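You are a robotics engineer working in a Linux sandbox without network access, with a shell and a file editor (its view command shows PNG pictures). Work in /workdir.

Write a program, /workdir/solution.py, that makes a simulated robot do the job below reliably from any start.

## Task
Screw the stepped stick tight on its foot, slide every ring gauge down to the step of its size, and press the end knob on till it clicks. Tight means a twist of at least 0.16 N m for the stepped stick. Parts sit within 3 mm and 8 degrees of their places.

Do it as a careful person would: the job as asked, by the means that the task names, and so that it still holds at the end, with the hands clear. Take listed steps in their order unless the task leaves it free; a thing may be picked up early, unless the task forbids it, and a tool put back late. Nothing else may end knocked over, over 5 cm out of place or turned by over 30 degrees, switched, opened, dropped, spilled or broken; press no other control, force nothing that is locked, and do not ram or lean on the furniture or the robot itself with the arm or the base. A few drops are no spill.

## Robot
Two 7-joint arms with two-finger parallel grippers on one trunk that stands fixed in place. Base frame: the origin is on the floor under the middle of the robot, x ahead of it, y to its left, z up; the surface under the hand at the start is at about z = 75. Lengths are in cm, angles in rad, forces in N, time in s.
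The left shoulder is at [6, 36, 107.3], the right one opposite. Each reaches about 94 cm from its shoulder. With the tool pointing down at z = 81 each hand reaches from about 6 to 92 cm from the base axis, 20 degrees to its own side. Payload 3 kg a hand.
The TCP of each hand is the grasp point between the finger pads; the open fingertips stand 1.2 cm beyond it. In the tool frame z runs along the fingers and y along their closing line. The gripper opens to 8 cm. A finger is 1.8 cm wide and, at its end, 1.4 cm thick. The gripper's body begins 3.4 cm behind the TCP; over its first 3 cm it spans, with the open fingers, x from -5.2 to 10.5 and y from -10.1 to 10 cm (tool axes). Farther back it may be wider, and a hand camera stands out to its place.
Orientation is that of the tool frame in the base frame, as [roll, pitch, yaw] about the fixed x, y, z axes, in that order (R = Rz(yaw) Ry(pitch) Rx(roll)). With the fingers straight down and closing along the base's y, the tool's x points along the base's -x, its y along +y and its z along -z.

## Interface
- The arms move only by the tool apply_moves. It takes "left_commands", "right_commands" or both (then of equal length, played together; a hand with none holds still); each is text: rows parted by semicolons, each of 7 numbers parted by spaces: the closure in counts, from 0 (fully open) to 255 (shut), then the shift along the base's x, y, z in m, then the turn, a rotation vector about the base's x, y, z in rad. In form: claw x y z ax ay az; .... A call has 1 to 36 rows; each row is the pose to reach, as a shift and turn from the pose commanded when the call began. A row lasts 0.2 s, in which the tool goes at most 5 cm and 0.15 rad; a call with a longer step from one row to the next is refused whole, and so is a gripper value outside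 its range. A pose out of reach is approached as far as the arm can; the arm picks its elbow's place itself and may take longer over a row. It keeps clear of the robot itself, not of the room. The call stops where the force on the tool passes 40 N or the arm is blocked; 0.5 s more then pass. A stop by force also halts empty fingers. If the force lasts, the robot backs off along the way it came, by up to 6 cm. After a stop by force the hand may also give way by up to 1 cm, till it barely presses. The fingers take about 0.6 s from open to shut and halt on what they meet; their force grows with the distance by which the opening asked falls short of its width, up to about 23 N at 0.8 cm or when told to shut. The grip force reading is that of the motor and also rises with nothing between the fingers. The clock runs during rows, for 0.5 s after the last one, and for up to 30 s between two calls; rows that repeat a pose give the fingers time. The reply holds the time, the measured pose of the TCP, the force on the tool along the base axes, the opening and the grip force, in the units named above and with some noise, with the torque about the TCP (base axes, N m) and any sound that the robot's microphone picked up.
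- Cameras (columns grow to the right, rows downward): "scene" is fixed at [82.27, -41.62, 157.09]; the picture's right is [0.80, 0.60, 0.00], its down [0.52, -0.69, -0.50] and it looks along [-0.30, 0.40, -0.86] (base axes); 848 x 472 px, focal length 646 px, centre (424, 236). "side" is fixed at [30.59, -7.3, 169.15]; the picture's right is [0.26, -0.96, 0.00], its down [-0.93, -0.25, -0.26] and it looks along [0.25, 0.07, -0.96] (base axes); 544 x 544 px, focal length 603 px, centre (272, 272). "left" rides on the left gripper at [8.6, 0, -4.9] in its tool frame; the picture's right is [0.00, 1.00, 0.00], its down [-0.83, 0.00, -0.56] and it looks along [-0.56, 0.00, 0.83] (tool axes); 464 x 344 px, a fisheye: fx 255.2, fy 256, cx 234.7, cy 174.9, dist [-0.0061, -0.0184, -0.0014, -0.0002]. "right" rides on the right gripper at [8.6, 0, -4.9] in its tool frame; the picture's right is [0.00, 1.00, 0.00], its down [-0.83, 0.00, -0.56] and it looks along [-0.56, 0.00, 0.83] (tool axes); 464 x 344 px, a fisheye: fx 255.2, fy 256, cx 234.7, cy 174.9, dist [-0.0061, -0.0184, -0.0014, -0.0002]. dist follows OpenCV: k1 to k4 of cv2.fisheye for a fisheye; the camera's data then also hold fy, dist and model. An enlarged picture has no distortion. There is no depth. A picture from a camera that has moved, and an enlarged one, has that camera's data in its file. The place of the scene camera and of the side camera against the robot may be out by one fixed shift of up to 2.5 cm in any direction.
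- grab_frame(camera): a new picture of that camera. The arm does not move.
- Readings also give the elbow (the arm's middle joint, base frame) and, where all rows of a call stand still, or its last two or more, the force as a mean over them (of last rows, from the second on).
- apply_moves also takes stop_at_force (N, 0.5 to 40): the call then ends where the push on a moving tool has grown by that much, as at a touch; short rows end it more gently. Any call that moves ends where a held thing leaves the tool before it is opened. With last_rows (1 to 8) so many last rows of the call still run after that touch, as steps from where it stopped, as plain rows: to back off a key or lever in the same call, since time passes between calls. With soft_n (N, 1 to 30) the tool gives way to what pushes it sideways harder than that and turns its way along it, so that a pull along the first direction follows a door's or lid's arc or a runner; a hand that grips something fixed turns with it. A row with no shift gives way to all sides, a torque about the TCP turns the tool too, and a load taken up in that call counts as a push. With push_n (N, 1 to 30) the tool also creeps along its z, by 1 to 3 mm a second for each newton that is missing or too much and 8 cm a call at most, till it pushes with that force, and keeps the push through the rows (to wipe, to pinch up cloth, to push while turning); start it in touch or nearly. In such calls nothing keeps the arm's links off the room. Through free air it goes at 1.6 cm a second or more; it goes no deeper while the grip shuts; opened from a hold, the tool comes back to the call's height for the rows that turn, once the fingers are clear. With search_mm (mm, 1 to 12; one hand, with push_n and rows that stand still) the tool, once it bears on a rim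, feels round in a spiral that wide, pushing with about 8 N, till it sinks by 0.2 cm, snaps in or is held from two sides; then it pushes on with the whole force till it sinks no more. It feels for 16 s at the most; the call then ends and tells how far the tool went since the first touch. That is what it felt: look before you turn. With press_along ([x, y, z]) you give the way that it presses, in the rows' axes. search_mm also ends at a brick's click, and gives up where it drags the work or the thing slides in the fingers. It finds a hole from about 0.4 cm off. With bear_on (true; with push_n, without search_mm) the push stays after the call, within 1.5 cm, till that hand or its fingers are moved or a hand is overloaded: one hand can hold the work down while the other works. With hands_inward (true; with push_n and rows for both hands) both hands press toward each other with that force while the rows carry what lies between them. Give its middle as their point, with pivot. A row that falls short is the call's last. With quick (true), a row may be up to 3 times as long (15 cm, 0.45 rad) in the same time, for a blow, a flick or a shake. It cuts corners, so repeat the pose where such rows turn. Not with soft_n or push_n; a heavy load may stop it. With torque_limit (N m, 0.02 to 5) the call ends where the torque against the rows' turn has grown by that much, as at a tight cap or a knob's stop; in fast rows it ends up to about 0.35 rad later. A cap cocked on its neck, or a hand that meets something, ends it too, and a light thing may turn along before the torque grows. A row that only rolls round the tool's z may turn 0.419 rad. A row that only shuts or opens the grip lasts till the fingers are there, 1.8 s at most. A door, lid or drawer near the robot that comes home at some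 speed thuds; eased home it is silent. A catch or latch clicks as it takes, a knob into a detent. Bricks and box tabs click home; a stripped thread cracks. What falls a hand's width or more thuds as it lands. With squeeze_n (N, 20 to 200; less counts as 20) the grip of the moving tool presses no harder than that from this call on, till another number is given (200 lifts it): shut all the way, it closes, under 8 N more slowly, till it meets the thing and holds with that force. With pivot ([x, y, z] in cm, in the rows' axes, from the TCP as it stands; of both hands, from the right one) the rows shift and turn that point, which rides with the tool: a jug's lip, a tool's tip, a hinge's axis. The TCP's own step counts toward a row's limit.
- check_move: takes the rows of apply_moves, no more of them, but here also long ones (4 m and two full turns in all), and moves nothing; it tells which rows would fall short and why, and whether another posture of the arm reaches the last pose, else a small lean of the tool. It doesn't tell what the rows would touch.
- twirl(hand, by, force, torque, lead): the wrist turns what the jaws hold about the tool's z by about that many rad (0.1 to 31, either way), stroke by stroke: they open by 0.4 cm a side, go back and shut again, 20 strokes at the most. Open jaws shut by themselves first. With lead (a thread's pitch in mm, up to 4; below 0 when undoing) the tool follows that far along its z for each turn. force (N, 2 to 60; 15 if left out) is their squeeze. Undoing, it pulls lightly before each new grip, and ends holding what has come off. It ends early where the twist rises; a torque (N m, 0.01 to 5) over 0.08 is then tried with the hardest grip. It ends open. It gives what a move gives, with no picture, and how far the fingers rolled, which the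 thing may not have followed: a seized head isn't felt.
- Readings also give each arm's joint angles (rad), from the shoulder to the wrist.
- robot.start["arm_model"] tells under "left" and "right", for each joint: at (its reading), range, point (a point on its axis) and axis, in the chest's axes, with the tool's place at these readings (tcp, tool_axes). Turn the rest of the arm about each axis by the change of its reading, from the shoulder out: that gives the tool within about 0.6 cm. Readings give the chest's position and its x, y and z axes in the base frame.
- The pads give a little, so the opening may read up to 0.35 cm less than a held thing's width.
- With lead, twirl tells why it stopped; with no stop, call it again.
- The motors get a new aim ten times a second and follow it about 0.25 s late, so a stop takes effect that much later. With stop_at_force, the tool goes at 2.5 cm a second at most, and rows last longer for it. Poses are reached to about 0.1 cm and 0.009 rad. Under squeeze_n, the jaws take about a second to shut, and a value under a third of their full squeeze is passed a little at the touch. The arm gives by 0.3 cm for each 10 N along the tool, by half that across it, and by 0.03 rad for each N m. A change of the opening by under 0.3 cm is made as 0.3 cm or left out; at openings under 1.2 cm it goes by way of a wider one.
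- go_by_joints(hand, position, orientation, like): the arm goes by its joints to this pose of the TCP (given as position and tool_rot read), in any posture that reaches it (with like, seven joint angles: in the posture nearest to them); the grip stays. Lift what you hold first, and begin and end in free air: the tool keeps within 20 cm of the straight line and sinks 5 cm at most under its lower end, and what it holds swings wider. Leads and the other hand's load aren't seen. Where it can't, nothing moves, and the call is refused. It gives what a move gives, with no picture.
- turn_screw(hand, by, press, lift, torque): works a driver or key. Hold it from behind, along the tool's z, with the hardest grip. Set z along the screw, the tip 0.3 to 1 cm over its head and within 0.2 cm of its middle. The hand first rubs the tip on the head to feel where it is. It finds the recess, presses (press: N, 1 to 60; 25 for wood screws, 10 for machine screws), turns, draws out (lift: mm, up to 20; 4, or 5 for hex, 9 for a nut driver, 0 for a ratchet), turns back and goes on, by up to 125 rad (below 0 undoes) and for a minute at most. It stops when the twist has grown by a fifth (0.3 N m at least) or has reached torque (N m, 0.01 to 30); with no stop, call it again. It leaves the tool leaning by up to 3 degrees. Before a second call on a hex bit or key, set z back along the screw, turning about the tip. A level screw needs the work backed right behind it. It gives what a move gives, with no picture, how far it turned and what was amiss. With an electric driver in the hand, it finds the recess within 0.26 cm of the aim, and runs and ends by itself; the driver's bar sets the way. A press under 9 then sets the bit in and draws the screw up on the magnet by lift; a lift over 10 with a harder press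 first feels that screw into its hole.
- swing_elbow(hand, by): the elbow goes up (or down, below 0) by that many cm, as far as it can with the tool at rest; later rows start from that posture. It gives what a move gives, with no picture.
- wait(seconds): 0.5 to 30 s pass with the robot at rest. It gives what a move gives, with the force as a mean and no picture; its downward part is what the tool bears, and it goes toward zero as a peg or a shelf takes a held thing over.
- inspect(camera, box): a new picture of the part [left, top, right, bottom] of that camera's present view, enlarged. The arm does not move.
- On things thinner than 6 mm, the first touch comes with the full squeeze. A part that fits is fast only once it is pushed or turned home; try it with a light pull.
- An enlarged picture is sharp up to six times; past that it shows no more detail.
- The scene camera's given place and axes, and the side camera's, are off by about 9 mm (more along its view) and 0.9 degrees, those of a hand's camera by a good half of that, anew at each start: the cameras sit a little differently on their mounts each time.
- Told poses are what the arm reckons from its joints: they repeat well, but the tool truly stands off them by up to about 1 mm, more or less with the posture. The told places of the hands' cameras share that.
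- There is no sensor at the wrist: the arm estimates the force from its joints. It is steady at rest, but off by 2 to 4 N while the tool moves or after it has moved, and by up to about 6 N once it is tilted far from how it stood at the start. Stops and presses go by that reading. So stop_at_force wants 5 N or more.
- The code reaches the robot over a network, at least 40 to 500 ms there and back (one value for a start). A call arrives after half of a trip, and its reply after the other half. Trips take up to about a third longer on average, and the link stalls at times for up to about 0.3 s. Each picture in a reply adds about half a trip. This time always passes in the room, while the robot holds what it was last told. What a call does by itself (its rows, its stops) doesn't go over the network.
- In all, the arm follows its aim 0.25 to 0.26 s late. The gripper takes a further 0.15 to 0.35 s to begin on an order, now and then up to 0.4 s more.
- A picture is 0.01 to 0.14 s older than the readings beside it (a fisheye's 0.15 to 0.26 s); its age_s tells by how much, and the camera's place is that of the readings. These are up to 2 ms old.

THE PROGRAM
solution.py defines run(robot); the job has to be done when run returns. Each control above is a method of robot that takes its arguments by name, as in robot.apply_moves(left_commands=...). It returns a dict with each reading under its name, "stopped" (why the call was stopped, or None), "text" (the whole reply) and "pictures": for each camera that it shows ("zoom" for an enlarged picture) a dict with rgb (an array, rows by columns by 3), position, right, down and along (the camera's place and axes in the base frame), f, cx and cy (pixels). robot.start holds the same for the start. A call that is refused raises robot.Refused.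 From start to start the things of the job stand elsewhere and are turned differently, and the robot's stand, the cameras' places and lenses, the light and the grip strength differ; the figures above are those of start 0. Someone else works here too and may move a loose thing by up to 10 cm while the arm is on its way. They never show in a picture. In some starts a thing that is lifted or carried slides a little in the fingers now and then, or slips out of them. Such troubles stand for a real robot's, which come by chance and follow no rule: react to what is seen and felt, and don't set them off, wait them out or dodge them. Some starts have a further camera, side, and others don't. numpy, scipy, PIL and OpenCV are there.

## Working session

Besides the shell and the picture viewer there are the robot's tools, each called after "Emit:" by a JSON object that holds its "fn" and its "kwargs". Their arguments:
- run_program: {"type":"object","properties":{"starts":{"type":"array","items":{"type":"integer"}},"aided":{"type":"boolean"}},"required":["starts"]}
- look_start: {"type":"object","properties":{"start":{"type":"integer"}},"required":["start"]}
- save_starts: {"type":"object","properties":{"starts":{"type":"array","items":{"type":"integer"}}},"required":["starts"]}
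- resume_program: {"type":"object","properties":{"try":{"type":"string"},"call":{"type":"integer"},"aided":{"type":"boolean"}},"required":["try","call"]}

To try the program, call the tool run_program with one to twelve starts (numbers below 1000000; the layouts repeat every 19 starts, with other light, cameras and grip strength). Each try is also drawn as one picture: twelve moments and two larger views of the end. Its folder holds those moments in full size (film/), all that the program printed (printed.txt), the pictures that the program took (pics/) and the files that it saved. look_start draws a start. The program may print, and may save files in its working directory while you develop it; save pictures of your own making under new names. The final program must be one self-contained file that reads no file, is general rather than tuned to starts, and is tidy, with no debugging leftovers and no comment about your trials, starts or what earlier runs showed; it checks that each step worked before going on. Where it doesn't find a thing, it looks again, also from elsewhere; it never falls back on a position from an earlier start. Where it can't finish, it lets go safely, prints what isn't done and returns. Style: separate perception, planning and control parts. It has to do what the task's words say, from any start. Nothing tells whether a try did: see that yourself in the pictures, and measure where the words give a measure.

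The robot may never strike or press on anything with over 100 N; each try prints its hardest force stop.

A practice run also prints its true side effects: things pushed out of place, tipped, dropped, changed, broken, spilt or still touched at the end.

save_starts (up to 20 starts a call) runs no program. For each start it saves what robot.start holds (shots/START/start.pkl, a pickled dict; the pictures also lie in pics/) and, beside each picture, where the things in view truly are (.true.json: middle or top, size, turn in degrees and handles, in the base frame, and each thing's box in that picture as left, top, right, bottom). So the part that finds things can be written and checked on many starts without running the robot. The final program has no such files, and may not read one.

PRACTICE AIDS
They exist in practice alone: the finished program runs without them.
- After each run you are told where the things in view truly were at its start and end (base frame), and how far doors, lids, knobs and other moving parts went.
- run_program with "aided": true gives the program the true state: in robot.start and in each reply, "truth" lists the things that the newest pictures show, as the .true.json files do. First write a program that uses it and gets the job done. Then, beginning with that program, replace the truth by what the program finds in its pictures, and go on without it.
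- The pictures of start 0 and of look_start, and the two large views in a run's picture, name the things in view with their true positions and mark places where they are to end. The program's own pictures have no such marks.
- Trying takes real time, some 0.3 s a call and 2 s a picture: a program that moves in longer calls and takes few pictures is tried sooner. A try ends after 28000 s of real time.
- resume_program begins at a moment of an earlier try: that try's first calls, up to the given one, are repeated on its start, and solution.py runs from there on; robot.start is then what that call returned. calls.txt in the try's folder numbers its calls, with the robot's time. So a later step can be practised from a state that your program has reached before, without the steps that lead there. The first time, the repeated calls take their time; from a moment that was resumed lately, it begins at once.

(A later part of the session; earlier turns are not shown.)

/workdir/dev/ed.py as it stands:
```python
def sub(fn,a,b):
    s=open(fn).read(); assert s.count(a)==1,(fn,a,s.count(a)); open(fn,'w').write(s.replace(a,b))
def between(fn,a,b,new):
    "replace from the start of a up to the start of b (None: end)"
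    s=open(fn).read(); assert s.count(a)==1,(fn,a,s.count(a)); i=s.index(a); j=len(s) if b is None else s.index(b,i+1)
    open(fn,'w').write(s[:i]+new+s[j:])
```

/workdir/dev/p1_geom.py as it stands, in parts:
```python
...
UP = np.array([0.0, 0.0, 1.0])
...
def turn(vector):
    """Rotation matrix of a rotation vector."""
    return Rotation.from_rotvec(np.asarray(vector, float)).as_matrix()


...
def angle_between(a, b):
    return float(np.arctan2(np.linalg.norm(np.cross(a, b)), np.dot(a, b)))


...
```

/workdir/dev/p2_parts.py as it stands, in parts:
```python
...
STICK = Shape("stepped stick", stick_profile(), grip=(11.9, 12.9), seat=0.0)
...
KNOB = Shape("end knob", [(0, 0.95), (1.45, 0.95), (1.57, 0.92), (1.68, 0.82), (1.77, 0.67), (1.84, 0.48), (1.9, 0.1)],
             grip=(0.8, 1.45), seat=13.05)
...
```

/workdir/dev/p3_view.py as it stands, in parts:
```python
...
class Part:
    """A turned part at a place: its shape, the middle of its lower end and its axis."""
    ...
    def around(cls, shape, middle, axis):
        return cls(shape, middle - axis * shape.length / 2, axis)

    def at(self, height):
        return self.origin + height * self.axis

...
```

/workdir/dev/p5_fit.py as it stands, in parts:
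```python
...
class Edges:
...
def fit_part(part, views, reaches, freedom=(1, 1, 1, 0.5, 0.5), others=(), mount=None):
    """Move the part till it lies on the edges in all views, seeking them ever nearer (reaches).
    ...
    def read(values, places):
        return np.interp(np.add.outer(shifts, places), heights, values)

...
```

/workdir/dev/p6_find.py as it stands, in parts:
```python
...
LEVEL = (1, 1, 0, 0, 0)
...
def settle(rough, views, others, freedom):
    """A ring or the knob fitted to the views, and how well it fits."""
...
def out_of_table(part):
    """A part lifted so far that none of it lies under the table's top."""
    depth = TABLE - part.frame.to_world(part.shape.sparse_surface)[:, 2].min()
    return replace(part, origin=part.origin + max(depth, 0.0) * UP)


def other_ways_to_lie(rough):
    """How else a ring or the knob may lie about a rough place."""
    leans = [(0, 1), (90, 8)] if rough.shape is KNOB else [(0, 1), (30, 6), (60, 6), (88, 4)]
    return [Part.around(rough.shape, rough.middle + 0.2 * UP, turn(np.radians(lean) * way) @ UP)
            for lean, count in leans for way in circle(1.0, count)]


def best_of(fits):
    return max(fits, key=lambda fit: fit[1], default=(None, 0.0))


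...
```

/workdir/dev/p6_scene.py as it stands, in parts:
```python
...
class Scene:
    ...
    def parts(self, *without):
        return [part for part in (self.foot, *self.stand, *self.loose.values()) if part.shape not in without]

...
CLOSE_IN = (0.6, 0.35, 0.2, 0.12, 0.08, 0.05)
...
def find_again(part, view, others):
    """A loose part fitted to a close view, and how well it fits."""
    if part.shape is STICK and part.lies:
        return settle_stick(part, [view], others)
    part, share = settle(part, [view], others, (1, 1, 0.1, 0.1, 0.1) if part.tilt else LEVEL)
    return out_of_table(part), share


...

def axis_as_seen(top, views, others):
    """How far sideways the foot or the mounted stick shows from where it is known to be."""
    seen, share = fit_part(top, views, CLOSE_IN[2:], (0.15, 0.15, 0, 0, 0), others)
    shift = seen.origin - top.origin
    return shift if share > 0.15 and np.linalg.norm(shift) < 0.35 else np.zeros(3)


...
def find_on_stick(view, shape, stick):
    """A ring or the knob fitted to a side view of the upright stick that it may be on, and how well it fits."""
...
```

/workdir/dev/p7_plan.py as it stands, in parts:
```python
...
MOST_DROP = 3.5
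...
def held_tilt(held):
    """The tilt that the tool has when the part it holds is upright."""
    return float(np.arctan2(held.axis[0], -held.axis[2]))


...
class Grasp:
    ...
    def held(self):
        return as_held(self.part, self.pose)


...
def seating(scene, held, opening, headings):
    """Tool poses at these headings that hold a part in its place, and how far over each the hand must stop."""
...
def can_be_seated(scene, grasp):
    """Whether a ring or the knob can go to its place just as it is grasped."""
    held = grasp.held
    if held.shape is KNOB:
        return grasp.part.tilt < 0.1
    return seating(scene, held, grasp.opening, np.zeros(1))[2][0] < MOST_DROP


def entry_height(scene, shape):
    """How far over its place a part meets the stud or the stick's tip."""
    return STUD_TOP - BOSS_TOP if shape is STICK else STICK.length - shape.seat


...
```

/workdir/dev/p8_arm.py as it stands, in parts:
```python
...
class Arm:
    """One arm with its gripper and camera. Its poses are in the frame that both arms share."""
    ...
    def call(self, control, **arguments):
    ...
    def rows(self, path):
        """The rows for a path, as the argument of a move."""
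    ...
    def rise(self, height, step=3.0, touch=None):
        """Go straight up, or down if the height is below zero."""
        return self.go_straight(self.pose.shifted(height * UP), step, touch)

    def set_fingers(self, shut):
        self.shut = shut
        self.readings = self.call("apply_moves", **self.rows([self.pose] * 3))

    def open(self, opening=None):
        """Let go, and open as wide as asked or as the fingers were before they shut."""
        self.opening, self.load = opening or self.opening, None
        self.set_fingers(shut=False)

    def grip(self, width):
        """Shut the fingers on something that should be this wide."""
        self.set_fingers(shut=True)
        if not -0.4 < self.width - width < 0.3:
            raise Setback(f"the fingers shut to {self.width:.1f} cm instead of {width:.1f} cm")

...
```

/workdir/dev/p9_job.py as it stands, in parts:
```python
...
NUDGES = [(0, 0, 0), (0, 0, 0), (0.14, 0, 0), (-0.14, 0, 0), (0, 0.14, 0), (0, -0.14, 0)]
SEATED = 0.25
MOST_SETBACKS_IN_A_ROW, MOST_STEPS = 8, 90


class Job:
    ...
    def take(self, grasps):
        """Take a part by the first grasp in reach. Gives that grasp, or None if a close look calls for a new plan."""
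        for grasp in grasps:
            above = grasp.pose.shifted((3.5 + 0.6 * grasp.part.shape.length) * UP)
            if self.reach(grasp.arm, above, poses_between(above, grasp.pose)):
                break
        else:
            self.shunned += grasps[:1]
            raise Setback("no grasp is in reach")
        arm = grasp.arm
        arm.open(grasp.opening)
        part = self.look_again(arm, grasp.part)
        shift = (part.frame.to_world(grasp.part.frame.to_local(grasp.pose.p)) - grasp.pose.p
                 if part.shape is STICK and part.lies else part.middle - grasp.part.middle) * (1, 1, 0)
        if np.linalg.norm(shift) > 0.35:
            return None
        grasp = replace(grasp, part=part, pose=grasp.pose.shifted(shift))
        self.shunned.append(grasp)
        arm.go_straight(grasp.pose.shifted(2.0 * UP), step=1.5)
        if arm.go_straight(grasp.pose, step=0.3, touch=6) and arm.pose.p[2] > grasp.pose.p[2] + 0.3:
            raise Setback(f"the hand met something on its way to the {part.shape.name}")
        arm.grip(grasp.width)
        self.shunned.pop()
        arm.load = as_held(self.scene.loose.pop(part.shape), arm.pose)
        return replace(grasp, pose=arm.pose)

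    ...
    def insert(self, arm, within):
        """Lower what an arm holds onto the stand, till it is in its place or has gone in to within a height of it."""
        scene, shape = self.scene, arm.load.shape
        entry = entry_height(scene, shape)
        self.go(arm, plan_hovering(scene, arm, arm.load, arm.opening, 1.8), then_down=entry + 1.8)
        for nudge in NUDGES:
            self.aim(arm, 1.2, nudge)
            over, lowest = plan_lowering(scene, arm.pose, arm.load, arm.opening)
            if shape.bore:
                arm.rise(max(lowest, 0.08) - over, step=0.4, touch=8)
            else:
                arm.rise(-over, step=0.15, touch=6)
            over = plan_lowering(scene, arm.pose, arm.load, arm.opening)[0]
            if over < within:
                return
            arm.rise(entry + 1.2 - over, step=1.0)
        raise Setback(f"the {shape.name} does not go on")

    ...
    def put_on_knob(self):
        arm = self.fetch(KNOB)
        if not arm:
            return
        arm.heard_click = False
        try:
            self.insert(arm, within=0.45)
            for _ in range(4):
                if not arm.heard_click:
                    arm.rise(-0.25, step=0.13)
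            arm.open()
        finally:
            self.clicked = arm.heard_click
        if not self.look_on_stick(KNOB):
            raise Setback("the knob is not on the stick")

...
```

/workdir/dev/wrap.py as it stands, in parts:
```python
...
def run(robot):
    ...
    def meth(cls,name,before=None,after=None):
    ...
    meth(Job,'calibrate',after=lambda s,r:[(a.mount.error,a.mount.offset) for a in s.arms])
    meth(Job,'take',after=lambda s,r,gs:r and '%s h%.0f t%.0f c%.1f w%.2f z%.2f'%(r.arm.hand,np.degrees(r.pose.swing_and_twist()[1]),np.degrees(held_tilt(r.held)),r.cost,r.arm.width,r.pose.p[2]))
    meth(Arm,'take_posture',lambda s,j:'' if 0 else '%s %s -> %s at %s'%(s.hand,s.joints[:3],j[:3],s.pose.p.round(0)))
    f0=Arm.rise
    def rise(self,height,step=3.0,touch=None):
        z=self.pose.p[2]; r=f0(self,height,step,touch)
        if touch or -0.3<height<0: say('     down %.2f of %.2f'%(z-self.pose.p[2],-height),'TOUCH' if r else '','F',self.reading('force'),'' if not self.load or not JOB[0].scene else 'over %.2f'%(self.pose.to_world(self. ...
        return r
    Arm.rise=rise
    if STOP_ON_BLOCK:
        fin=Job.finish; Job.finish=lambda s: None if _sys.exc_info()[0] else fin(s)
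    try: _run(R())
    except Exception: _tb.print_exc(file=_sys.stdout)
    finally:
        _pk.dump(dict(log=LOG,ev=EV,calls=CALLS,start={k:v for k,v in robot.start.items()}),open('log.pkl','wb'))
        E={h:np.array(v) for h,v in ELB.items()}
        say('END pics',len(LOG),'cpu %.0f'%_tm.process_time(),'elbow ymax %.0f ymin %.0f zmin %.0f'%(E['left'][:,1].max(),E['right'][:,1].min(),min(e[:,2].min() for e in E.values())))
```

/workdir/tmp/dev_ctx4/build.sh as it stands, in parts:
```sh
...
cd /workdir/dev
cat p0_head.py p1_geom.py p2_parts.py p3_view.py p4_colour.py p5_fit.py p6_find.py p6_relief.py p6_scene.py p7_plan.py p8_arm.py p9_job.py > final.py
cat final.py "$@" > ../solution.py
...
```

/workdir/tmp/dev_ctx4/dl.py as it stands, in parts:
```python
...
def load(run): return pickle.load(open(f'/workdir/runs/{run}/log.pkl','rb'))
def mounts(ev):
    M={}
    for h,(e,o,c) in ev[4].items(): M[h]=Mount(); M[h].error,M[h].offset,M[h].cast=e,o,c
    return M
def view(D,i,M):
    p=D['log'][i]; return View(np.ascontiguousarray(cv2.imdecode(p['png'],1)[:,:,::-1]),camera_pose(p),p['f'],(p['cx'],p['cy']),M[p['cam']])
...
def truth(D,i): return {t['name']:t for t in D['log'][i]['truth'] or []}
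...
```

Emit:
{"fn": "resume_program", "kwargs": {"try": "027_start20", "call": 371, "aided": true}}

```text
start 20: the program ran to its end; ended at 927 s after 5 calls; force stops 0; side effects: none; picture: runs/028_start20/film.png
truly, at the start (base frame, cm): blue ring gauge middle [69.0, 5.2, 76.4], turned -167.0 degrees; orange ring gauge middle [49.8, 16.7, 75.4], turned -151.0 degrees; green ring gauge middle [76.4, 19.1, 75.4], turned -10.0 degrees; purple ring gauge middle [76.3, -9.0, 75.4], turned -153.0 degrees; yellow ring gauge middle [79.6, -19.8, 75.4], turned -141.0 degrees; red ring gauge middle [77.4, 13.6, 75.4], turned 155.0 degrees; teal ring gauge middle [65.2, -25.5, 75.4], turned -172.0 degrees; stepped stick middle [62.1, 12.2, 76.2], turned -85.0 degrees; end knob middle [50.2, 29.9, 75.9], turned 27.0 degrees; stick board middle [63.5, 23.5, 76.0], turned -90.0 degrees; crucible carriage middle [55.0, 43.0, 75.9], turned -93.0 degrees; gauge board middle [63.5, -10.5, 75.8], turned -90.0 degrees; crucible middle [64.6, 43.3, 76.8], turned -80.0 degrees; flask cradle middle [55.0, 51.5, 76.3], turned -86.0 degrees; plaster flask middle [64.5, 52.0, 78.3], turned -90.0 degrees; flask chock middle [64.5, 52.0, 76.2], turned -90.0 degrees
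truly, at the end (base frame, cm): blue ring gauge middle [65.5, 6.5, 78.9], turned -179.0 degrees; orange ring gauge middle [65.5, 6.5, 80.4], turned -68.0 degrees; green ring gauge middle [65.5, 6.5, 82.0], turned -16.0 degrees; purple ring gauge middle [65.5, 6.5, 83.6], turned 13.0 degrees; yellow ring gauge middle [65.5, 6.5, 85.2], turned -118.0 degrees; red ring gauge middle [65.5, 6.5, 86.8], turned 155.0 degrees; teal ring gauge middle [65.5, 6.5, 88.4], turned 152.0 degrees; stepped stick middle [65.5, 6.5, 83.6], turned -29.0 degrees; end knob middle [65.5, 6.5, 90.6], turned 11.0 degrees; stick board middle [63.5, 23.5, 76.0], turned -90.0 degrees; gauge board middle [63.5, -10.5, 75.8], turned -90.0 degrees; gauge leaflet middle [92.3, 9.7, 88.3], turned -90.0 degrees; crucible middle [64.6, 43.3, 76.8], turned -80.0 degrees; crucible carriage middle [55.0, 43.0, 75.9], turned -93.0 degrees
916.2 [65.25, 6.5, 92.97] [2.1, 1.5, 0.2] 1.81 None ["left joints allow a turn about the tool's z of: [0.698, -5.585]"] [[65.3, 6.5, 92.5]]
917.5 [65.38, 6.71, 92.12] [0.9, 0.7, -0.2] 1.81 None ["left joints allow a turn about the tool's z of: [0.698, -5.585]"] [[65.5, 6.7, 91.6]]
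922.2 [65.48, 6.47, 90.51] [0.9, 0.1, 0.6] 1.79 stopped in row 2 (left hand): it sank and bears again, or is held from two sides; the commanded pose is now the measured one ["left joints allow a turn about the tool's z of: [1.047, -5.585]", 'the left tool went since the first touch: [0.05, -0.23, -1.44]', 'heard: snap', 'stopped in row 2 (left hand): it sank and bears again, or is held from two sides; the commanded pose is now the measured one'] [[65.5, 6.5, 90.6]]
923.6 [65.47, 6.47, 90.51] [1.4, -0.1, -0.2] 1.79 None [] [[65.5, 6.5, 90.6]]
925.5 [65.47, 6.46, 90.51] [1.3, -0.2, -0.2] 3.29 None ["left joints allow a turn about the tool's z of: [1.047, -5.585]"] [[65.5, 6.5, 90.6]]
926.8 [65.45, 6.5, 94.47] [1.4, 1.2, -2.9] 3.29 None ["left joints allow a turn about the tool's z of: [0.698, -5.585]"] [[65.5, 6.5, 90.6]]
```

```bash
cd /workdir/dev; python3 - <<'E'
from ed import *
sub('p6_find.py','''    leans = [(0, 1), (90, 8)] if rough.shape is KNOB else [(0, 1), (30, 6), (60, 6), (88, 4)]
    return [Part.around(rough.shape, rough.middle + 0.2 * UP, turn(np.radians(lean) * way) @ UP)
''','''    lift, leans = (0.0, [(0, 1), (94, 10)]) if rough.shape is KNOB else (0.2, [(0, 1), (30, 6), (60, 6), (88, 4)])
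    return [Part.around(rough.shape, rough.middle + lift * UP, turn(np.radians(lean) * way) @ UP)
''')
between('p6_scene.py','    part, share = settle(part, [view], others, (1, 1, 0.1','def axis_as_seen','''    ways = [part, *other_ways_to_lie(part)] if part.shape is KNOB else [part]
    fits = [settle(way, [view], others, (1, 1, 0.05, 0.15, 0.15) if way.tilt else LEVEL) for way in ways]
    part, share = max(fits, key=lambda fit: fit[1] + 0.1 * (fit[0].axis @ part.axis > 0.9))
    return out_of_table(part), share


def find_in_hand(part, views):
    """A held part fitted to views from that hand's camera, and how well it fits."""
    lean = 0.1 if part.shape is KNOB else 0.3
    return best_of(fit_part(replace(part, origin=part.at(slide)), views, CLOSE_IN, (0.5, 0.5, 0.5, lean, lean))
                   for slide in (0.0, -0.4))


''')
between('p7_plan.py','''    held = grasp.held
    if held.shape is KNOB:''','def entry_height','''    drop = seating(scene, grasp.held, grasp.opening, np.zeros(1))[2][0]
    return drop < MOST_DROP if grasp.part.shape.bore else drop < 0.2 and abs(held_tilt(grasp.held)) < 1.5


''')
sub('p8_arm.py','''    def grip(self, width):
        """Shut the fingers on something that should be this wide."""
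        self.set_fingers(shut=True)
        if not -0.4 < self.width - width < 0.3:''','''    def grip(self, width, most_over=0.3):
        """Shut the fingers on something that should be this wide."""
        self.set_fingers(shut=True)
        if not -0.4 < self.width - width < most_over:''')
sub('p8_arm.py','''    def set_fingers(''','''    def feel_down(self, force):
        """Go down till the load bears on something, feel around for its hole, and push it home."""
        self.readings = self.call("apply_moves", **self.rows([self.pose] * 2), push_n=force, search_mm=5,
                                  press_along=[0, 0, -1])

    def set_fingers(''')
sub('p9_job.py','''        if np.linalg.norm(shift) > 0.35:
''','''        if np.linalg.norm(shift) > 0.35 or angle_between(part.axis, grasp.part.axis) > 0.25:
''')
sub('p9_job.py','arm.grip(grasp.width)','arm.grip(grasp.width, most_over=0.12 if part.shape is STICK else 0.3)')
sub('p9_job.py','''            else:
                arm.rise(-over, step=0.15, touch=6)
''','''            elif shape is KNOB:
                arm.rise(entry + 0.4 - over, step=0.4, touch=6)
                arm.feel_down(KNOB_PRESS)
            else:
                arm.rise(-over, step=0.15, touch=6)
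''')
sub('p9_job.py','''            self.insert(arm, within=0.45)
            for _ in range(4):
                if not arm.heard_click:
                    arm.rise(-0.25, step=0.13)
''','''            self.insert(arm, within=0.45)
''')
sub('p9_job.py','SEATED = 0.25\n','SEATED = 0.25\nKNOB_PRESS = 22\n')
sub('p9_job.py','''            if over < within:
                return''','''            if over < within or (shape is KNOB and arm.heard_click):
                return''')
sub('wrap.py','''    Arm.rise=rise
''','''    Arm.rise=rise
    meth(Arm,'feel_down',after=lambda s,r,f:[l for l in s.readings['text'].split('\\n') if 'since the first' in l or l.startswith('stopped')])
''')
E
cat > k2.py <<'E'
exec(open('dl.py').read())
for run in ('027_start20','027_start22','024_start25'):
    D=load(run)
    for ev in D['ev']:
        if ev[3] and ev[3][-1][0]=='end knob' and ev[0] in('find_again','find_in_hand','find_on_stick'):
            t=np.array(truth(D,ev[1]-1).get('end knob')['centre']); v=view(D,ev[1]-1,mounts(ev)); p=parts(ev)[0]
            if ev[0]=='find_again': q,s=find_again(p,v,[]); q2,s2=find_again(other_ways_to_lie(p)[3],v,[]); print('   from lying',s2,q2.tilt)
            elif ev[0]=='find_in_hand': q,s=find_in_hand(p,[v])
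            else: q,s=find_on_stick(v,KNOB,p); print('  over',q.origin[2]-p.origin[2]-KNOB.seat)
            print(run,ev[0],'%.2f'%s,q.middle-t,'%.1f'%np.degrees(q.tilt))
E
python3 k2.py; python3 t_sv.py 4 027_start30 027_start29; ./build.sh wrap.py
```

```text
   from lying 0.98571426 0.0
027_start20 find_again 0.99 [-0.04  0.04  0.05] 0.0
027_start20 find_in_hand 0.79 [-0.11  0.1   0.02] 1.0
027_start20 find_in_hand 0.77 [-0.14  0.07 -0.02] 0.7
027_start20 find_in_hand 0.85 [-0.12  0.11  0.04] 0.6
027_start20 find_in_hand 0.84 [-0.16  0.13  0.07] 0.8
  over 0.07547417132020584
027_start20 find_on_stick 0.79 [-0.    0.05  0.08] 0.0
   from lying 0.9861111 0.0
027_start22 find_again 0.99 [0.09 0.03 0.05] 0.0
027_start22 find_in_hand 0.88 [-0.05  0.02 -0.01] 0.8
027_start22 find_in_hand 0.84 [-0.1   0.07  0.05] 1.6
  over 0.043885829137789045
027_start22 find_on_stick 0.98 [ 0.02 -0.01  0.04] 0.0
   from lying 0.9260038 0.0
024_start25 find_again 0.93 [ 0.02 -0.04  0.05] 0.0
024_start25 find_in_hand 0.79 [-0.08 -0.02  0.04] 1.5
  over 0.03938920323696138
024_start25 find_on_stick 0.74 [-0.03 -0.05  0.04] 0.0
027_start30 p50 |step 0.40 0.10 -0.02 101/101|end  0.48 0.14 +0.05 0/98!! 14s 578MB
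027_start30 p90 |step 0.46 0.14 +0.01 101/101|end  0.56 0.07 +0.14 85/98!! 14s 605MB
027_start30 p128 |step 0.53 0.35 -0.51 96/101!! 16s 619MB
027_start30 p177 |end  0.65 0.09 +0.11 95/98!! 13s 619MB
027_start29 p50 |step 0.57 0.09 +0.00 96/96 18s 624MB
027_start29 p92 |step 0.56 0.07 +0.00 96/96|blue 0.45 0.12 +0.05 0/0 17s 642MB
027_start29 p129 |step 0.63 0.05 -0.00 96/96 16s 642MB
027_start29 p167 |step 0.51 0.12 -0.02 96/96 19s 649MB
2167 final.py
```

Emit:
{"fn": "run_program", "kwargs": {"starts": [30,34,29,21], "aided": true}}

```text
start 30: the program ran to its end; ended at 1628 s after 971 calls; force stops 0; side effects: none; picture: runs/029_start30/film.png
truly, at the start (base frame, cm): blue ring gauge middle [56.6, 11.9, 75.4], turned 97.0 degrees; orange ring gauge middle [70.7, -0.9, 75.4], turned -119.0 degrees; green ring gauge middle [50.8, -11.6, 75.4], turned -39.0 degrees; purple ring gauge middle [49.5, 7.6, 75.4], turned -100.0 degrees; yellow ring gauge middle [57.1, 5.5, 75.4], turned -103.0 degrees; red ring gauge middle [72.4, -6.1, 75.9], turned -158.0 degrees; teal ring gauge middle [57.3, -25.2, 75.4], turned 38.0 degrees; stepped stick middle [43.9, 25.7, 76.7], turned 170.0 degrees; end knob middle [63.9, 25.2, 75.9], turned -95.0 degrees; gauge board middle [63.5, -10.5, 75.8], turned -90.0 degrees; stick board middle [55.4, 24.0, 76.0], turned -91.0 degrees; crucible middle [64.6, 43.3, 76.8], turned -80.0 degrees; crucible carriage middle [55.0, 43.0, 75.9], turned -93.0 degrees; plaster flask middle [64.5, 52.0, 78.3], turned -90.0 degrees; flask chock middle [64.5, 52.0, 76.2], turned -90.0 degrees; flask cradle middle [55.0, 51.5, 76.3], turned -86.0 degrees
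truly, at the end (base frame, cm): blue ring gauge middle [65.5, 6.5, 78.9], turned 86.0 degrees; orange ring gauge middle [65.5, 6.5, 80.4], turned -84.0 degrees; green ring gauge middle [65.5, 6.5, 82.0], turned 9.0 degrees; purple ring gauge middle [65.5, 6.5, 83.6], turned -119.0 degrees; yellow ring gauge middle [65.5, 6.5, 85.2], turned -124.0 degrees; red ring gauge middle [65.5, 6.5, 86.8], turned -170.0 degrees; teal ring gauge middle [65.5, 6.5, 88.4], turned -2.0 degrees; stepped stick middle [65.5, 6.5, 83.6], turned -10.0 degrees; end knob middle [75.2, 10.6, 75.9], turned -160.0 degrees; crucible carriage middle [55.0, 43.0, 75.9], turned -93.0 degrees
] tilt 0/98
Setback: the knob does not click.
 1256 #700 recover 
 1260 #703 survey 
 1264 #707    find_on_stick p248 end kn 0.10 over -0.57 err[-9.73 -4.16 14.13] tilt 0/98
 1298 #737    read_scene p266 foot [65.47  6.44 75.  ] end  [75.2 10.6 76. ] 98 MISSING []
 1298 #737 put_on_knob 
 1298 #737 put_aside end knob
Setback: the hand has no room to take the end knob.
 1298 #737 recover 
 1309 #740 survey 
 1318 #745    find_on_stick p267 end kn 0.09 over -0.62 err[-9.73 -4.16 14.08] tilt 0/98
 1353 #776    read_scene p285 foot [65.47  6.44 75.  ] end  [65.1 10.2 76. ] 84 MISSING []
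 1353 #776 put_on_knob 
 1353 #776 put_aside end knob
Setback: the hand has no room to take the end knob.
 1353 #776 recover 
 1364 #779 survey 
 1369 #783    find_on_stick p286 end kn 0.00 over -0.56 err[-9.73 -4.16 14.14] tilt 0/98
 1402 #812    read_scene p303 foot [65.47  6.44 75.  ] end  [75.2 10.5 76. ] 100 MISSING []
 1402 #812 put_on_knob 
 1402 #812 put_aside end knob
Setback: the hand has no room to take the end knob.
 1402 #812 recover 
 1411 #815 survey 
 1418 #819    find_on_stick p304 end kn 0.00 over -0.33 err[-9.73 -4.16 14.37] tilt 0/98
 1451 #850    read_scene p322 foot [65.47  6.44 75.  ] end  [75.2 10.6 76. ] 97 MISSING []
 1451 #850 put_on_knob 
 1451 #850 put_aside end knob
Setback: the hand has no room to take the end knob.
 1451 #850 recover 
 1462 #853 survey 
 1470 #857    find_on_stick p323 end kn 0.00 over -0.45 err[-9.73 -4.16 14.25] tilt 0/98
 1504 #887    read_scene p341 foot [65.47  6.44 75.  ] end  [75.2 10.6 76. ] 96 MISSING []
 1504 #887 put_on_knob 
 1504 #887 put_aside end knob
Setback: the hand has no room to take the end knob.
 1504 #887 recover 
 1514 #890 survey 
 1523 #895    find_on_stick p342 end kn 0.06 over -0.43 err[-9.73 -4.15 14.27] tilt 0/98
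 1560 #925    read_scene p359 foot [65.47  6.44 75.  ] end  [75.2 10.5 76. ] 100 MISSING []
 1560 #925 put_on_knob 
 1560 #925 put_aside end knob
Setback: the hand has no room to take the end knob.
 1560 #925 recover 
 1569 #928 survey 
 1575 #932    find_on_stick p360 end kn 0.10 over -0.44 err[-9.73 -4.16 14.26] tilt 0/98
 1606 #962    read_scene p378 foot [65.47  6.44 75.  ] end  [75.2 10.6 76. ] 98 MISSING []
 1606 #962 put_on_knob 
 1606 #962 put_aside end knob
Setback: the hand has no room to take the end knob.
 1606 #962 recover 
 1616 #965 recover 
Not done: putting on the end knob, pressing the end knob till it clicks.
 1628 #971 END pics 379 cpu 168 elbow ymax 44 ymin -40 zmin 115

start 34: the program ran to its end; ended at 1005 s after 454 calls; force stops 0; side effects: gauge stick is still touched; picture: runs/029_start34/film.png
truly, at the start (base frame, cm): blue ring gauge middle [59.7, -1.8, 75.4], turned 92.0 degrees; orange ring gauge middle [64.7, -33.4, 76.3], turned -157.0 degrees; green ring gauge middle [57.3, -43.1, 75.4], turned 114.0 degrees; purple ring gauge middle [44.7, -22.7, 75.4], turned 125.0 degrees; yellow ring gauge middle [61.2, -16.2, 76.0], turned -110.0 degrees; red ring gauge middle [46.2, -3.8, 75.4], turned -151.0 degrees; teal ring gauge middle [75.8, -19.0, 75.4], turned 10.0 degrees; stepped stick middle [78.2, -3.9, 76.2], turned 147.0 degrees; end knob middle [72.4, -22.8, 75.9], turned 105.0 degrees; stick board middle [63.5, 8.5, 76.0], turned -90.0 degrees; crucible middle [64.6, 28.3, 76.8], turned -80.0 degrees; gauge leaflet middle [91.1, -4.9, 88.3], turned -88.0 degrees; crucible carriage middle [55.0, 28.0, 75.9], turned -93.0 degrees; plaster flask middle [64.5, 37.0, 78.3], turned -90.0 degrees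; gauge board middle [59.7, -24.9, 75.8], turned -92.0 degrees; flask chock middle [64.5, 37.0, 76.2], turned -90.0 degrees
truly, at the end (base frame, cm): blue ring gauge middle [65.5, -8.5, 78.9], turned 93.0 degrees; orange ring gauge middle [65.5, -8.5, 80.4], turned 126.0 degrees; green ring gauge middle [65.5, -8.5, 82.0], turned 54.0 degrees; purple ring gauge middle [65.5, -8.5, 83.6], turned 6.0 degrees; yellow ring gauge middle [65.5, -8.5, 85.2], turned 139.0 degrees; red ring gauge middle [65.5, -8.5, 86.8], turned -141.0 degrees; teal ring gauge middle [75.8, -19.0, 75.4], turned 10.0 degrees; stepped stick middle [65.5, -8.5, 83.6], turned 174.0 degrees; end knob middle [72.4, -22.8, 75.9], turned 105.0 degrees; gauge board middle [59.7, -24.9, 75.8], turned -92.0 degrees; gauge leaflet middle [91.1, -4.9, 88.3], turned -88.0 degrees; stick board middle [63.5, 8.5, 76.0], turned -90.0 degrees; flask cradle middle [55.0, 36.5, 76.3], turned -86.0 degrees
5 over 0.04 err[ 0.02 -0.06  0.09] tilt 1/1
  992 #448 slide_on_ring teal ring gauge
 1001 #452    find_again p148 teal r 0.80 moved[-0.18  0.01  0.  ] tilt 0.0 err[-0.04 -0.07  0.05] tilt 0/0
 1005 #454     apply_moves stopped in row 7 (right hand): the arm was blocked (forearm on something outside); the commanded pose is now the measured one []
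 1005 #454 {'left_position': array([ 41.94,  36.06, 117.98]), 'left_tool_rot': array([-3.14,  0.  , -3.14]), 'left_force': array([-0.8,  0.8,  0. ]), 'left_grasp_force': array(0.1), 'left_joint angles': array([ 0.08, -0.64, -0.06,  2.39, -0.03,  1.39,  0.04]), 'left_elbow': array([ -6.19,  37.4 , 137.59]), 'right_position': array([ 75.81, -18.47,  77.11]), 'right_tool_rot': array([-3.13, -0.67, -0.17]), 'right_force': array([-2.4, -2.6, -1.1]), 'right_grasp_force': array(0.1), 'right_joint angles': array([ 1.26,  1.49, -1.09,  1.65,  1.81,  0.45, -3.55]), 'right_elbow': array([ 22.6 ,  -7.9 , 105.99]), 'chest position': array([  0.01,   0.01, 107.3 ])}
Traceback (most recent call last):
  File "solution.py", line 2238, in run
    try: _run(R())
         ~~~~^^^^^
  File "solution.py", line 2165, in run
    job.work()
    ~~~~~~~~^^
  File "solution.py", line 2143, in work
    step()
    ~~~~^^
  File "solution.py", line 2220, in w
    r=f(self,*a,**k)
  File "solution.py", line 2057, in slide_on_ring
    arm = self.fetch(ring)
  File "solution.py", line 2048, in fetch
    grasp = self.take(grasps) if grasps else self.put_aside(part)
            ~~~~~~~~~^^^^^^^^
  File "solution.py", line 2220, in w
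    r=f(self,*a,**k)
  File "solution.py", line 1885, in take
    if arm.go_straight(grasp.pose, step=0.3, touch=6) and arm.pose.p[2] > grasp.pose.p[2] + 0.3:
       ~~~~~~~~~~~~~~~^^^^^^^^^^^^^^^^^^^^^^^^^^^^^^^
  File "solution.py", line 1660, in go_straight
    return self.follow(poses_between(self.pose, goal, step=step), touch)
           ~~~~~~~~~~~^^^^^^^^^^^^^^^^^^^^^^^^^^^^^^^^^^^^^^^^^^^^^^^^^^
  File "solution.py", line 1649, in follow
    self.readings = self.call("apply_moves", **self.rows(leg + leg[-1:]), **options)
                    ~~~~~~~~~^^^^^^^^^^^^^^^^^^^^^^^^^^^^^^^^^^^^^^^^^^^^^^^^^^^^^^^
  File "solution.py", line 1618, in call
    reply = getattr(self.robot, control)(**arguments)
  File "solution.py", line 2196, in f
    if STOP_ON_BLOCK: raise KeyError('blocked')
                      ^^^^^^^^^^^^^^^^^^^^^^^^^
KeyError: 'blocked'
 1005 #454 END pics 149 cpu 70 elbow ymax 42 ymin -47 zmin 106

start 29: the program ran to its end; ended at 1069 s after 529 calls; force stops 0; side effects: none; picture: runs/029_start29/film.png
truly, at the start (base frame, cm): blue ring gauge middle [68.4, -27.0, 75.4], turned 154.0 degrees; orange ring gauge middle [55.4, -18.2, 75.4], turned 14.0 degrees; green ring gauge middle [65.5, 7.8, 76.0], turned 116.0 degrees; purple ring gauge middle [74.6, 2.1, 75.4], turned 135.0 degrees; yellow ring gauge middle [55.8, 11.4, 75.4], turned 127.0 degrees; red ring gauge middle [78.5, -14.5, 75.4], turned -41.0 degrees; teal ring gauge middle [55.9, 7.1, 75.4], turned 30.0 degrees; stepped stick middle [68.3, 20.3, 76.2], turned -167.0 degrees; end knob middle [81.2, -5.7, 75.9], turned -38.0 degrees; stick board middle [60.0, 25.6, 76.0], turned -68.0 degrees; gauge board middle [68.5, -10.5, 75.8], turned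 -90.0 degrees; crucible carriage middle [60.0, 43.0, 75.9], turned -93.0 degrees; crucible middle [69.6, 43.3, 76.8], turned -80.0 degrees; flask cradle middle [60.0, 51.5, 76.3], turned -86.0 degrees; plaster flask middle [69.5, 52.0, 78.3], turned -90.0 degrees; flask chock middle [69.5, 52.0, 76.2], turned -90.0 degrees
truly, at the end (base frame, cm): blue ring gauge middle [70.5, 6.5, 78.9], turned 114.0 degrees; orange ring gauge middle [70.5, 6.5, 80.4], turned -36.0 degrees; green ring gauge middle [70.5, 6.5, 82.0], turned 105.0 degrees; purple ring gauge middle [70.5, 6.5, 83.6], turned -178.0 degrees; yellow ring gauge middle [70.5, 6.5, 85.2], turned 100.0 degrees; red ring gauge middle [70.5, 6.5, 86.8], turned -21.0 degrees; teal ring gauge middle [70.5, 6.5, 88.4], turned -7.0 degrees; stepped stick middle [70.5, 6.5, 83.6], turned 98.0 degrees; end knob middle [70.5, 6.5, 90.6], turned -42.0 degrees
  894 #442    find_again p149 yellow 0.84 moved[-0.07 -0.04  0.  ] tilt 0.0 err[-0.04  0.06  0.05] tilt 0/0
  900 #445    take left h30 t38 c1.5 w2.05 z76.52
  907 #450    find_in_hand p150 yellow 0.79 moved[-0.02  0.01  0.01] tilt 1.9 err[-0.08  0.08 -0.01] tilt 2/0
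  907 #450    axis_as_seen p150 [0.01 0.03 0.  ]
  913 #452      down 6.84 of 6.83  F [ 1.  -1.2  1.2] over 0.07
  923 #457    find_on_stick p151 yellow 0.91 over 0.01 err[-0.01  0.03  0.06] tilt 2/0
  923 #457 slide_on_ring red ring gauge
  941 #465    find_again p152 red ri 0.92 moved[-0.09  0.02  0.  ] tilt 0.0 err[-0.06  0.05  0.05] tilt 0/0
  947 #468    take right h-0 t38 c1.4 w1.86 z76.52
  954 #473    find_in_hand p153 red ri 0.88 moved[0.   0.02 0.09] tilt 1.6 err[-0.09  0.02  0.1 ] tilt 2/0
  954 #473    axis_as_seen p153 [-0.03 -0.03  0.  ]
  959 #475      down 5.23 of 5.21  F [-0.4 -1.1  1.3] over 0.06
  969 #480    find_on_stick p154 red ri 0.90 over 0.01 err[-0.04  0.04  0.06] tilt 2/1
  969 #480 slide_on_ring teal ring gauge
  986 #487    find_again p155 teal r 0.81 moved[-0.08 -0.03  0.  ] tilt 0.0 err[-0.04  0.05  0.05] tilt 0/0
  992 #490    take left h20 t38 c1.5 w1.65 z76.49
  998 #495    find_in_hand p156 teal r 0.78 moved[-0.01  0.01 -0.07] tilt 1.6 err[-0.06  0.11 -0.04] tilt 2/1
  998 #495    axis_as_seen p156 [0.03 0.   0.  ]
 1002 #497      down 2.33 of 3.59 TOUCH F [ 2.4 -0.8  0. ] over 1.34
 1012 #502    find_on_stick p157 teal r 0.76 over 0.03 err[-0.02  0.03  0.08] tilt 1/1
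 1012 #502 put_on_knob 
 1031 #510    find_again p158 end kn 0.82 moved[-0.06  0.02  0.  ] tilt 0.0 err[-0.08  0.02  0.05] tilt 0/0
 1036 #513    take right h20 t24 c1.2 w1.78 z76.49
 1044 #518    find_in_hand p159 end kn 0.78 moved[-0.04 -0.02  0.05] tilt 0.6 err[-0.1   0.01 -0.  ] tilt 1/0
 1044 #518    axis_as_seen p159 [-0.04 -0.    0.  ]
 1046 #520      down 0.77 of 0.79  F [-0.7 -1.4  1.6] over 1.27
 1052 #521     apply_moves stopped in row 2 (right hand): it sank and bears again, or is held from two sides; the commanded pose is now the measured one ['heard: snap']
 1052 #521    feel_down ['the right tool went since the first touch: [0.0, -0.03, -0.98]', 'stopped in row 2 (right hand): it sank and bears again, or is held from two sides; the commanded pose is now the measured one']
 1062 #526    find_on_stick p160 end kn 0.88 over 0.03 err[-0.02  0.03  0.03] tilt 0/0
Done: the stick is tight, and the rings and the knob are on.
 1069 #529 END pics 161 cpu 77 elbow ymax 42 ymin -40 zmin 113

start 21: the program ran to its end; ended at 805 s after 404 calls; force stops 0; side effects: none; picture: runs/029_start21/film.png
truly, at the start (base frame, cm): blue ring gauge middle [48.9, 3.9, 75.4], turned -106.0 degrees; orange ring gauge middle [63.9, -21.1, 76.4], turned 163.0 degrees; green ring gauge middle [58.3, -31.8, 75.4], turned -121.0 degrees; purple ring gauge middle [70.2, -12.3, 75.4], turned 136.0 degrees; yellow ring gauge middle [70.7, -19.9, 75.4], turned 144.0 degrees; red ring gauge middle [38.9, -13.5, 75.4], turned -41.0 degrees; teal ring gauge middle [69.7, 7.3, 75.4], turned 27.0 degrees; stepped stick middle [72.0, 3.5, 76.2], turned 97.0 degrees; end knob middle [65.9, 3.7, 75.9], turned -160.0 degrees; gauge board middle [57.3, -17.3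, 75.8], turned -80.0 degrees; stick board middle [58.5, 13.5, 76.0], turned -90.0 degrees; gauge leaflet middle [87.0, 0.6, 88.3], turned -89.0 degrees; crucible middle [59.6, 33.3, 76.8], turned -80.0 degrees; crucible carriage middle [50.0, 33.0, 75.9], turned -93.0 degrees; plaster flask middle [59.5, 42.0, 78.3], turned -90.0 degrees; flask chock middle [59.5, 42.0, 76.2], turned -90.0 degrees
truly, at the end (base frame, cm): blue ring gauge middle [60.5, -3.5, 78.9], turned -133.0 degrees; orange ring gauge middle [60.5, -3.5, 80.4], turned 94.0 degrees; green ring gauge middle [60.5, -3.5, 82.0], turned 179.0 degrees; purple ring gauge middle [60.5, -3.5, 83.6], turned 140.0 degrees; yellow ring gauge middle [60.5, -3.5, 85.2], turned 115.0 degrees; red ring gauge middle [60.5, -3.5, 86.8], turned 14.0 degrees; teal ring gauge middle [60.5, -3.5, 88.4], turned -4.0 degrees; stepped stick middle [60.5, -3.5, 83.6], turned 151.0 degrees; end knob middle [60.5, -3.5, 90.6], turned -178.0 degrees; flask cradle middle [50.0, 41.5, 76.3], turned -86.0 degrees; crucible carriage middle [50.0, 33.0, 75.9], turned -93.0 degrees; plaster flask middle [59.5, 42.0, 78.3], turned -90.0 degrees; crucible middle [59.6, 33.3, 76.8], turned -80.0 degrees
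] tilt 0/0
  656 #326    take right h50 t38 c1.4 w2.06 z76.54
  671 #332    find_in_hand p104 yellow 0.67 moved[-0.03 -0.16 -0.06] tilt 0.6 err[-0.14 -0.05 -0.1 ] tilt 1/0
  671 #332    axis_as_seen p104 [-0.03 -0.    0.  ]
  677 #334      down 6.86 of 6.84  F [ 0.6 -1.   0.6] over 0.06
  687 #339    find_on_stick p105 yellow 0.88 over -0.00 err[-0.01 -0.06  0.05] tilt 1/1
  687 #339 slide_on_ring red ring gauge
  694 #343    find_again p106 red ri 0.95 moved[0.08 0.01 0.  ] tilt 0.0 err[-0.05  0.02  0.05] tilt 0/0
  699 #346    take right h-60 t38 c1.6 w1.83 z76.52
  706 #351    find_in_hand p107 red ri 0.77 moved[-0.18 -0.07 -0.14] tilt 2.2 err[-0.04 -0.04  0.  ] tilt 2/2
  706 #351    axis_as_seen p107 [-0.02  0.    0.  ]
  711 #353      down 3.75 of 5.15 TOUCH F [ 0.2  0.5 -2.7] over 1.48
  720 #358    find_on_stick p108 red ri 0.85 over -0.00 err[-0.03 -0.06  0.05] tilt 0/1
  720 #358 slide_on_ring teal ring gauge
  720 #359 take_posture right [ 1.27  0.38 -0.89] -> [0.33 0.24 0.09] at [ 59. -10.  94.]
  738 #366    find_again p109 teal r 0.78 moved[-0.02  0.    0.  ] tilt 0.0 err[-0.09 -0.05  0.05] tilt 0/0
  744 #369    take left h10 t38 c1.5 w1.63 z76.52
  750 #374    find_in_hand p110 teal r 0.68 moved[-0.04  0.13 -0.09] tilt 0.4 err[-0.1  -0.02 -0.11] tilt 0/0
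  750 #374    axis_as_seen p110 [-0.03  0.03  0.  ]
  754 #376      down 2.23 of 3.62 TOUCH F [-0.2 -0.1  0.5] over 1.47
  763 #381    find_on_stick p111 teal r 0.85 over 0.04 err[-0.07 -0.06  0.09] tilt 2/1
  763 #381 put_on_knob 
  771 #385    find_again p112 end kn 0.94 moved[-0.04  0.07  0.  ] tilt 0.0 err[-0.07  0.05  0.05] tilt 0/0
  776 #388    take left h-0 t0 c0.3 w1.74 z76.41
  783 #393    find_in_hand p113 end kn 0.89 moved[-0.05  0.05  0.02] tilt 1.2 err[-0.09 -0.01  0.03] tilt 1/0
  783 #393    axis_as_seen p113 [-0.02  0.05  0.  ]
  785 #395      down 0.76 of 0.77  F [2.2 1.6 0.2] over 1.26
  789 #396     apply_moves stopped in row 2 (left hand): it sank and bears again, or is held from two sides; the commanded pose is now the measured one ['heard: snap']
  789 #396    feel_down ['the left tool went since the first touch: [-0.05, 0.02, -0.1]', 'stopped in row 2 (left hand): it sank and bears again, or is held from two sides; the commanded pose is now the measured one']
  798 #401    find_on_stick p114 end kn 0.91 over 0.05 err[-0.04 -0.06  0.05] tilt 0/0
Done: the stick is tight, and the rings and the knob are on.
  805 #404 END pics 115 cpu 48 elbow ymax 40 ymin -46 zmin 118
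```

```bash
cd /workdir/runs; grep -n -A32 -m1 put_on_knob 029_start30/printed.txt | cut -c1-230; grep -E "take|Setback|park" 029_start34/printed.txt | cut -c1-200; cd ../dev; python3 - <<'E'
exec(open('dl.py').read())
D=load('029_start34'); last=None
for i,(n,k,r) in enumerate(D['calls']):
    if i>290 and 'right_position' in r and (last is None or np.linalg.norm(np.array(r['right_position'])-last)>8 or n=='go_by_joints'):
        last=np.array(r['right_position']); print(i+1,n[:5],last.round(0),np.array(r['right_tool_rot']),np.array(r['right_joint angles']),np.array(r['right_elbow']).round(0))
E
```

```text
90:  848 #456 put_on_knob 
91-  852 #458 take_posture right [ 1.44 -0.13 -1.06] -> [ 0.31 -0.07  0.05] at [ 55. -15. 104.]
92-  867 #465    find_again p153 end kn 0.42 moved[-0.22  0.02  0.  ] tilt 0.0 err[-0.24 -0.03  0.05] tilt 0/98
93-Setback: the end knob is not where it was.
94-  867 #465 recover 
95-  872 #468 survey 
96-  880 #472    find_on_stick p154 end kn 0.14 over -0.55 err[  1.58 -18.75  14.15] tilt 0/98
97-  914 #502    read_scene p172 foot [65.47  6.44 75.  ] end  [63.9 25.1 76. ] 0 MISSING []
98-  914 #502 put_on_knob 
99-  940 #510    find_again p173 end kn 0.41 moved[-0.2  0.1  0. ] tilt 0.0 err[-0.25 -0.    0.05] tilt 0/98
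100-Setback: the end knob is not where it was.
101-  940 #510 recover 
102-  945 #513 survey 
103-  955 #518    find_on_stick p174 end kn 0.09 over -0.43 err[  1.57 -18.76  14.27] tilt 0/98
104-  991 #550    read_scene p192 foot [65.47  6.44 75.  ] end  [64.8 10.1 76. ] 84 MISSING []
105-  991 #550 put_on_knob 
106-  991 #550 put_aside end knob
107-Setback: the hand has no room to take the end knob.
108-  991 #550 recover 
109- 1002 #553 survey 
110- 1007 #557    find_on_stick p193 end kn 0.00 over -0.42 err[  1.57 -18.76  14.28] tilt 0/98
111- 1039 #586    read_scene p210 foot [65.47  6.44 75.  ] end  [63.8 25.1 76. ] 97 MISSING []
112- 1039 #586 put_on_knob 
113- 1059 #591    find_again p211 end kn 0.34 moved[-0.14  0.12 -0.07] tilt 92.9 err[-0.27  0.06  0.11] tilt 93/98
114-Setback: the end knob is not where it was.
115- 1059 #591 recover 
116- 1064 #594 survey 
117- 1074 #599    find_on_stick p212 end kn 0.00 over -0.30 err[  1.57 -18.76  14.4 ] tilt 0/98
118- 1107 #629    read_scene p230 foot [65.47  6.44 75.  ] end  [63.9 25.1 76. ] 0 MISSING []
119- 1107 #629 put_on_knob 
120- 1132 #637    find_again p231 end kn 0.51 moved[-0.2   0.11  0.  ] tilt 0.0 err[-0.22  0.01  0.05] tilt 0/98
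121- 1138 #640    take left h-0 t0 c0.1 w1.81 z76.38
122- 1144 #645    find_in_hand p232 end kn 0.78 moved[ 0.   -0.01  0.17] tilt 2.3 err[-0.23  0.05  0.15] tilt 2/98
  185 #110    take right h-109 t-96 c1.2 w2.06 z77.33
  221 #127    take left h68 t96 c0.3 w1.10 z76.32
Setback: the stick does not stand on the foot.
  343 #202    take right h-23 t-96 c1.4 w1.10 z76.32
  604 #266    take right h-10 t38 c1.8 w2.81 z76.53
Setback: the fingers shut to 0.0 cm instead of 2.7 cm.
  742 #344    take right h60 t38 c2.5 w2.64 z76.60
  795 #365    take right h50 t38 c1.4 w2.46 z76.54
  873 #396    take right h110 t38 c1.6 w2.20 z76.53
  922 #416    take right h112 t34 c2.6 w2.06 z77.23
  969 #436    take right h-10 t38 c1.7 w1.83 z76.55
    grasp = self.take(grasps) if grasps else self.put_aside(part)
  File "solution.py", line 1885, in take
294 apply [ 58. -19. 115.] [-3.14 -0.42  0.  ] [ 0.04 -0.25  0.28  2.26 -0.09  0.72 -2.76] [  6. -34. 140.]
313 apply [ 44. -34. 118.] [-3.12  0.05 -2.72] [-0.47 -0.66  0.41  2.38  0.27  1.34 -0.61] [ -4. -27. 137.]
315 go_by [ 42. -36. 118.] [ 3.14 -0.    3.14] [-0.08 -0.63  0.07  2.39  0.04  1.39 -0.04] [ -6. -35. 138.]
339 apply [ 59. -36.  81.] [ 3.14 -0.66  1.05] [-0.18  0.43  0.11  2.28  1.38  0.56  0.74] [ 27. -39. 132.]
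347 apply [ 62. -21.  87.] [-3.03  0.53 -2.53] [ 0.16  0.42  0.26  2.2   1.45 -0.09 -1.69] [ 26. -31. 133.]
348 apply [66. -9. 94.] [-3.14 -0.67 -0.17] [ 1.41  0.61 -0.95  2.17  0.09  0.1  -2.38] [ 16. -15. 130.]
352 apply [66. -9. 83.] [ 3.13 -0.66 -0.16] [ 1.23  0.82 -0.75  2.11  0.09 -0.06 -2.29] [ 20. -12. 124.]
355 apply [ 60. -13.  94.] [ 3.14  0.35 -2.44] [ 1.35  0.37 -0.94  2.23  0.86  0.48 -0.93] [ 16. -22. 135.]
359 apply [ 58. -40.  82.] [ 2.95 -0.6   1.2 ] [ 0.7   0.56 -0.87  2.34  1.7   0.89  0.51] [ 26. -27. 131.]
368 apply [ 62. -26.  86.] [-3.12  0.57 -2.76] [ 1.35  0.72 -1.07  2.28  1.92  0.51 -1.59] [ 18. -14. 128.]
369 apply [66. -9. 94.] [ 3.14 -0.66 -0.18] [ 1.7   1.07 -1.25  2.05  1.23  0.43 -3.15] [ 10.  -6. 120.]
373 apply [66. -8. 84.] [ 3.13 -0.66 -0.17] [ 1.57  1.18 -1.04  1.97  1.41  0.29 -3.23] [ 13.  -5. 115.]
376 apply [ 64. -15.  94.] [-3.14  0.34 -1.75] [ 1.38  0.81 -1.28  1.97  1.27  1.17 -1.86] [ 18. -13. 127.]
382 apply [66. -8. 83.] [-3.14 -0.67 -0.18] [ 1.56  1.18 -1.02  1.96  1.43  0.27 -3.24] [ 14.  -5. 116.]
387 apply [ 64. -15.  94.] [-3.14  0.35 -1.74] [ 1.38  0.82 -1.28  1.97  1.28  1.17 -1.87] [ 18. -13. 127.]
391 apply [ 45. -23.  81.] [ 3.14 -0.67  1.92] [ 1.35  0.8  -1.2   2.46  1.48  1.42  0.28] [ 19. -14. 127.]
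399 apply [ 58. -14.  88.] [-2.85  0.21 -1.7 ] [ 1.76  1.06 -1.36  2.27  1.62  0.89 -1.97] [  8.  -7. 121.]
400 apply [66. -9. 94.] [ 3.14 -0.66 -0.17] [ 1.76  1.33 -1.4   2.03  1.48  0.65 -3.23] [  8.  -4. 114.]
404 apply [65. -9. 85.] [-3.14 -0.67 -0.17] [ 1.7   1.41 -1.23  1.97  1.64  0.53 -3.27] [ 10.  -4. 110.]
407 apply [ 64. -15.  94.] [-3.14  0.35 -1.74] [ 1.42  0.98 -1.4   1.96  1.4   1.31 -1.9 ] [ 18. -11. 124.]
411 apply [ 61. -16.  81.] [-3.04  0.    1.95] [ 1.46  1.36 -1.34  1.89  1.37  1.36  0.83] [ 17.  -6. 112.]
419 apply [ 64. -11.  93.] [-2.78 -0.06 -1.55] [ 1.7   1.19 -1.43  2.04  1.35  0.92 -1.9 ] [ 10.  -5. 118.]
431 apply [46. -4. 81.] [-3.14 -0.67 -0.17] [ 2.21  1.33 -1.1   2.34  1.63  0.41 -3.  ] [ -7.  -6. 111.]
439 apply [66. -9. 94.] [ 3.14 -0.66  0.  ] [ 1.75  1.25 -1.37  2.05  1.61  0.61 -3.53] [  9.  -4. 116.]
450 apply [ 76. -19.  80.] [-3.14 -0.66 -0.18] [ 1.31  1.5  -1.18  1.7   1.79  0.53 -3.51] [ 22.  -7. 106.]
```

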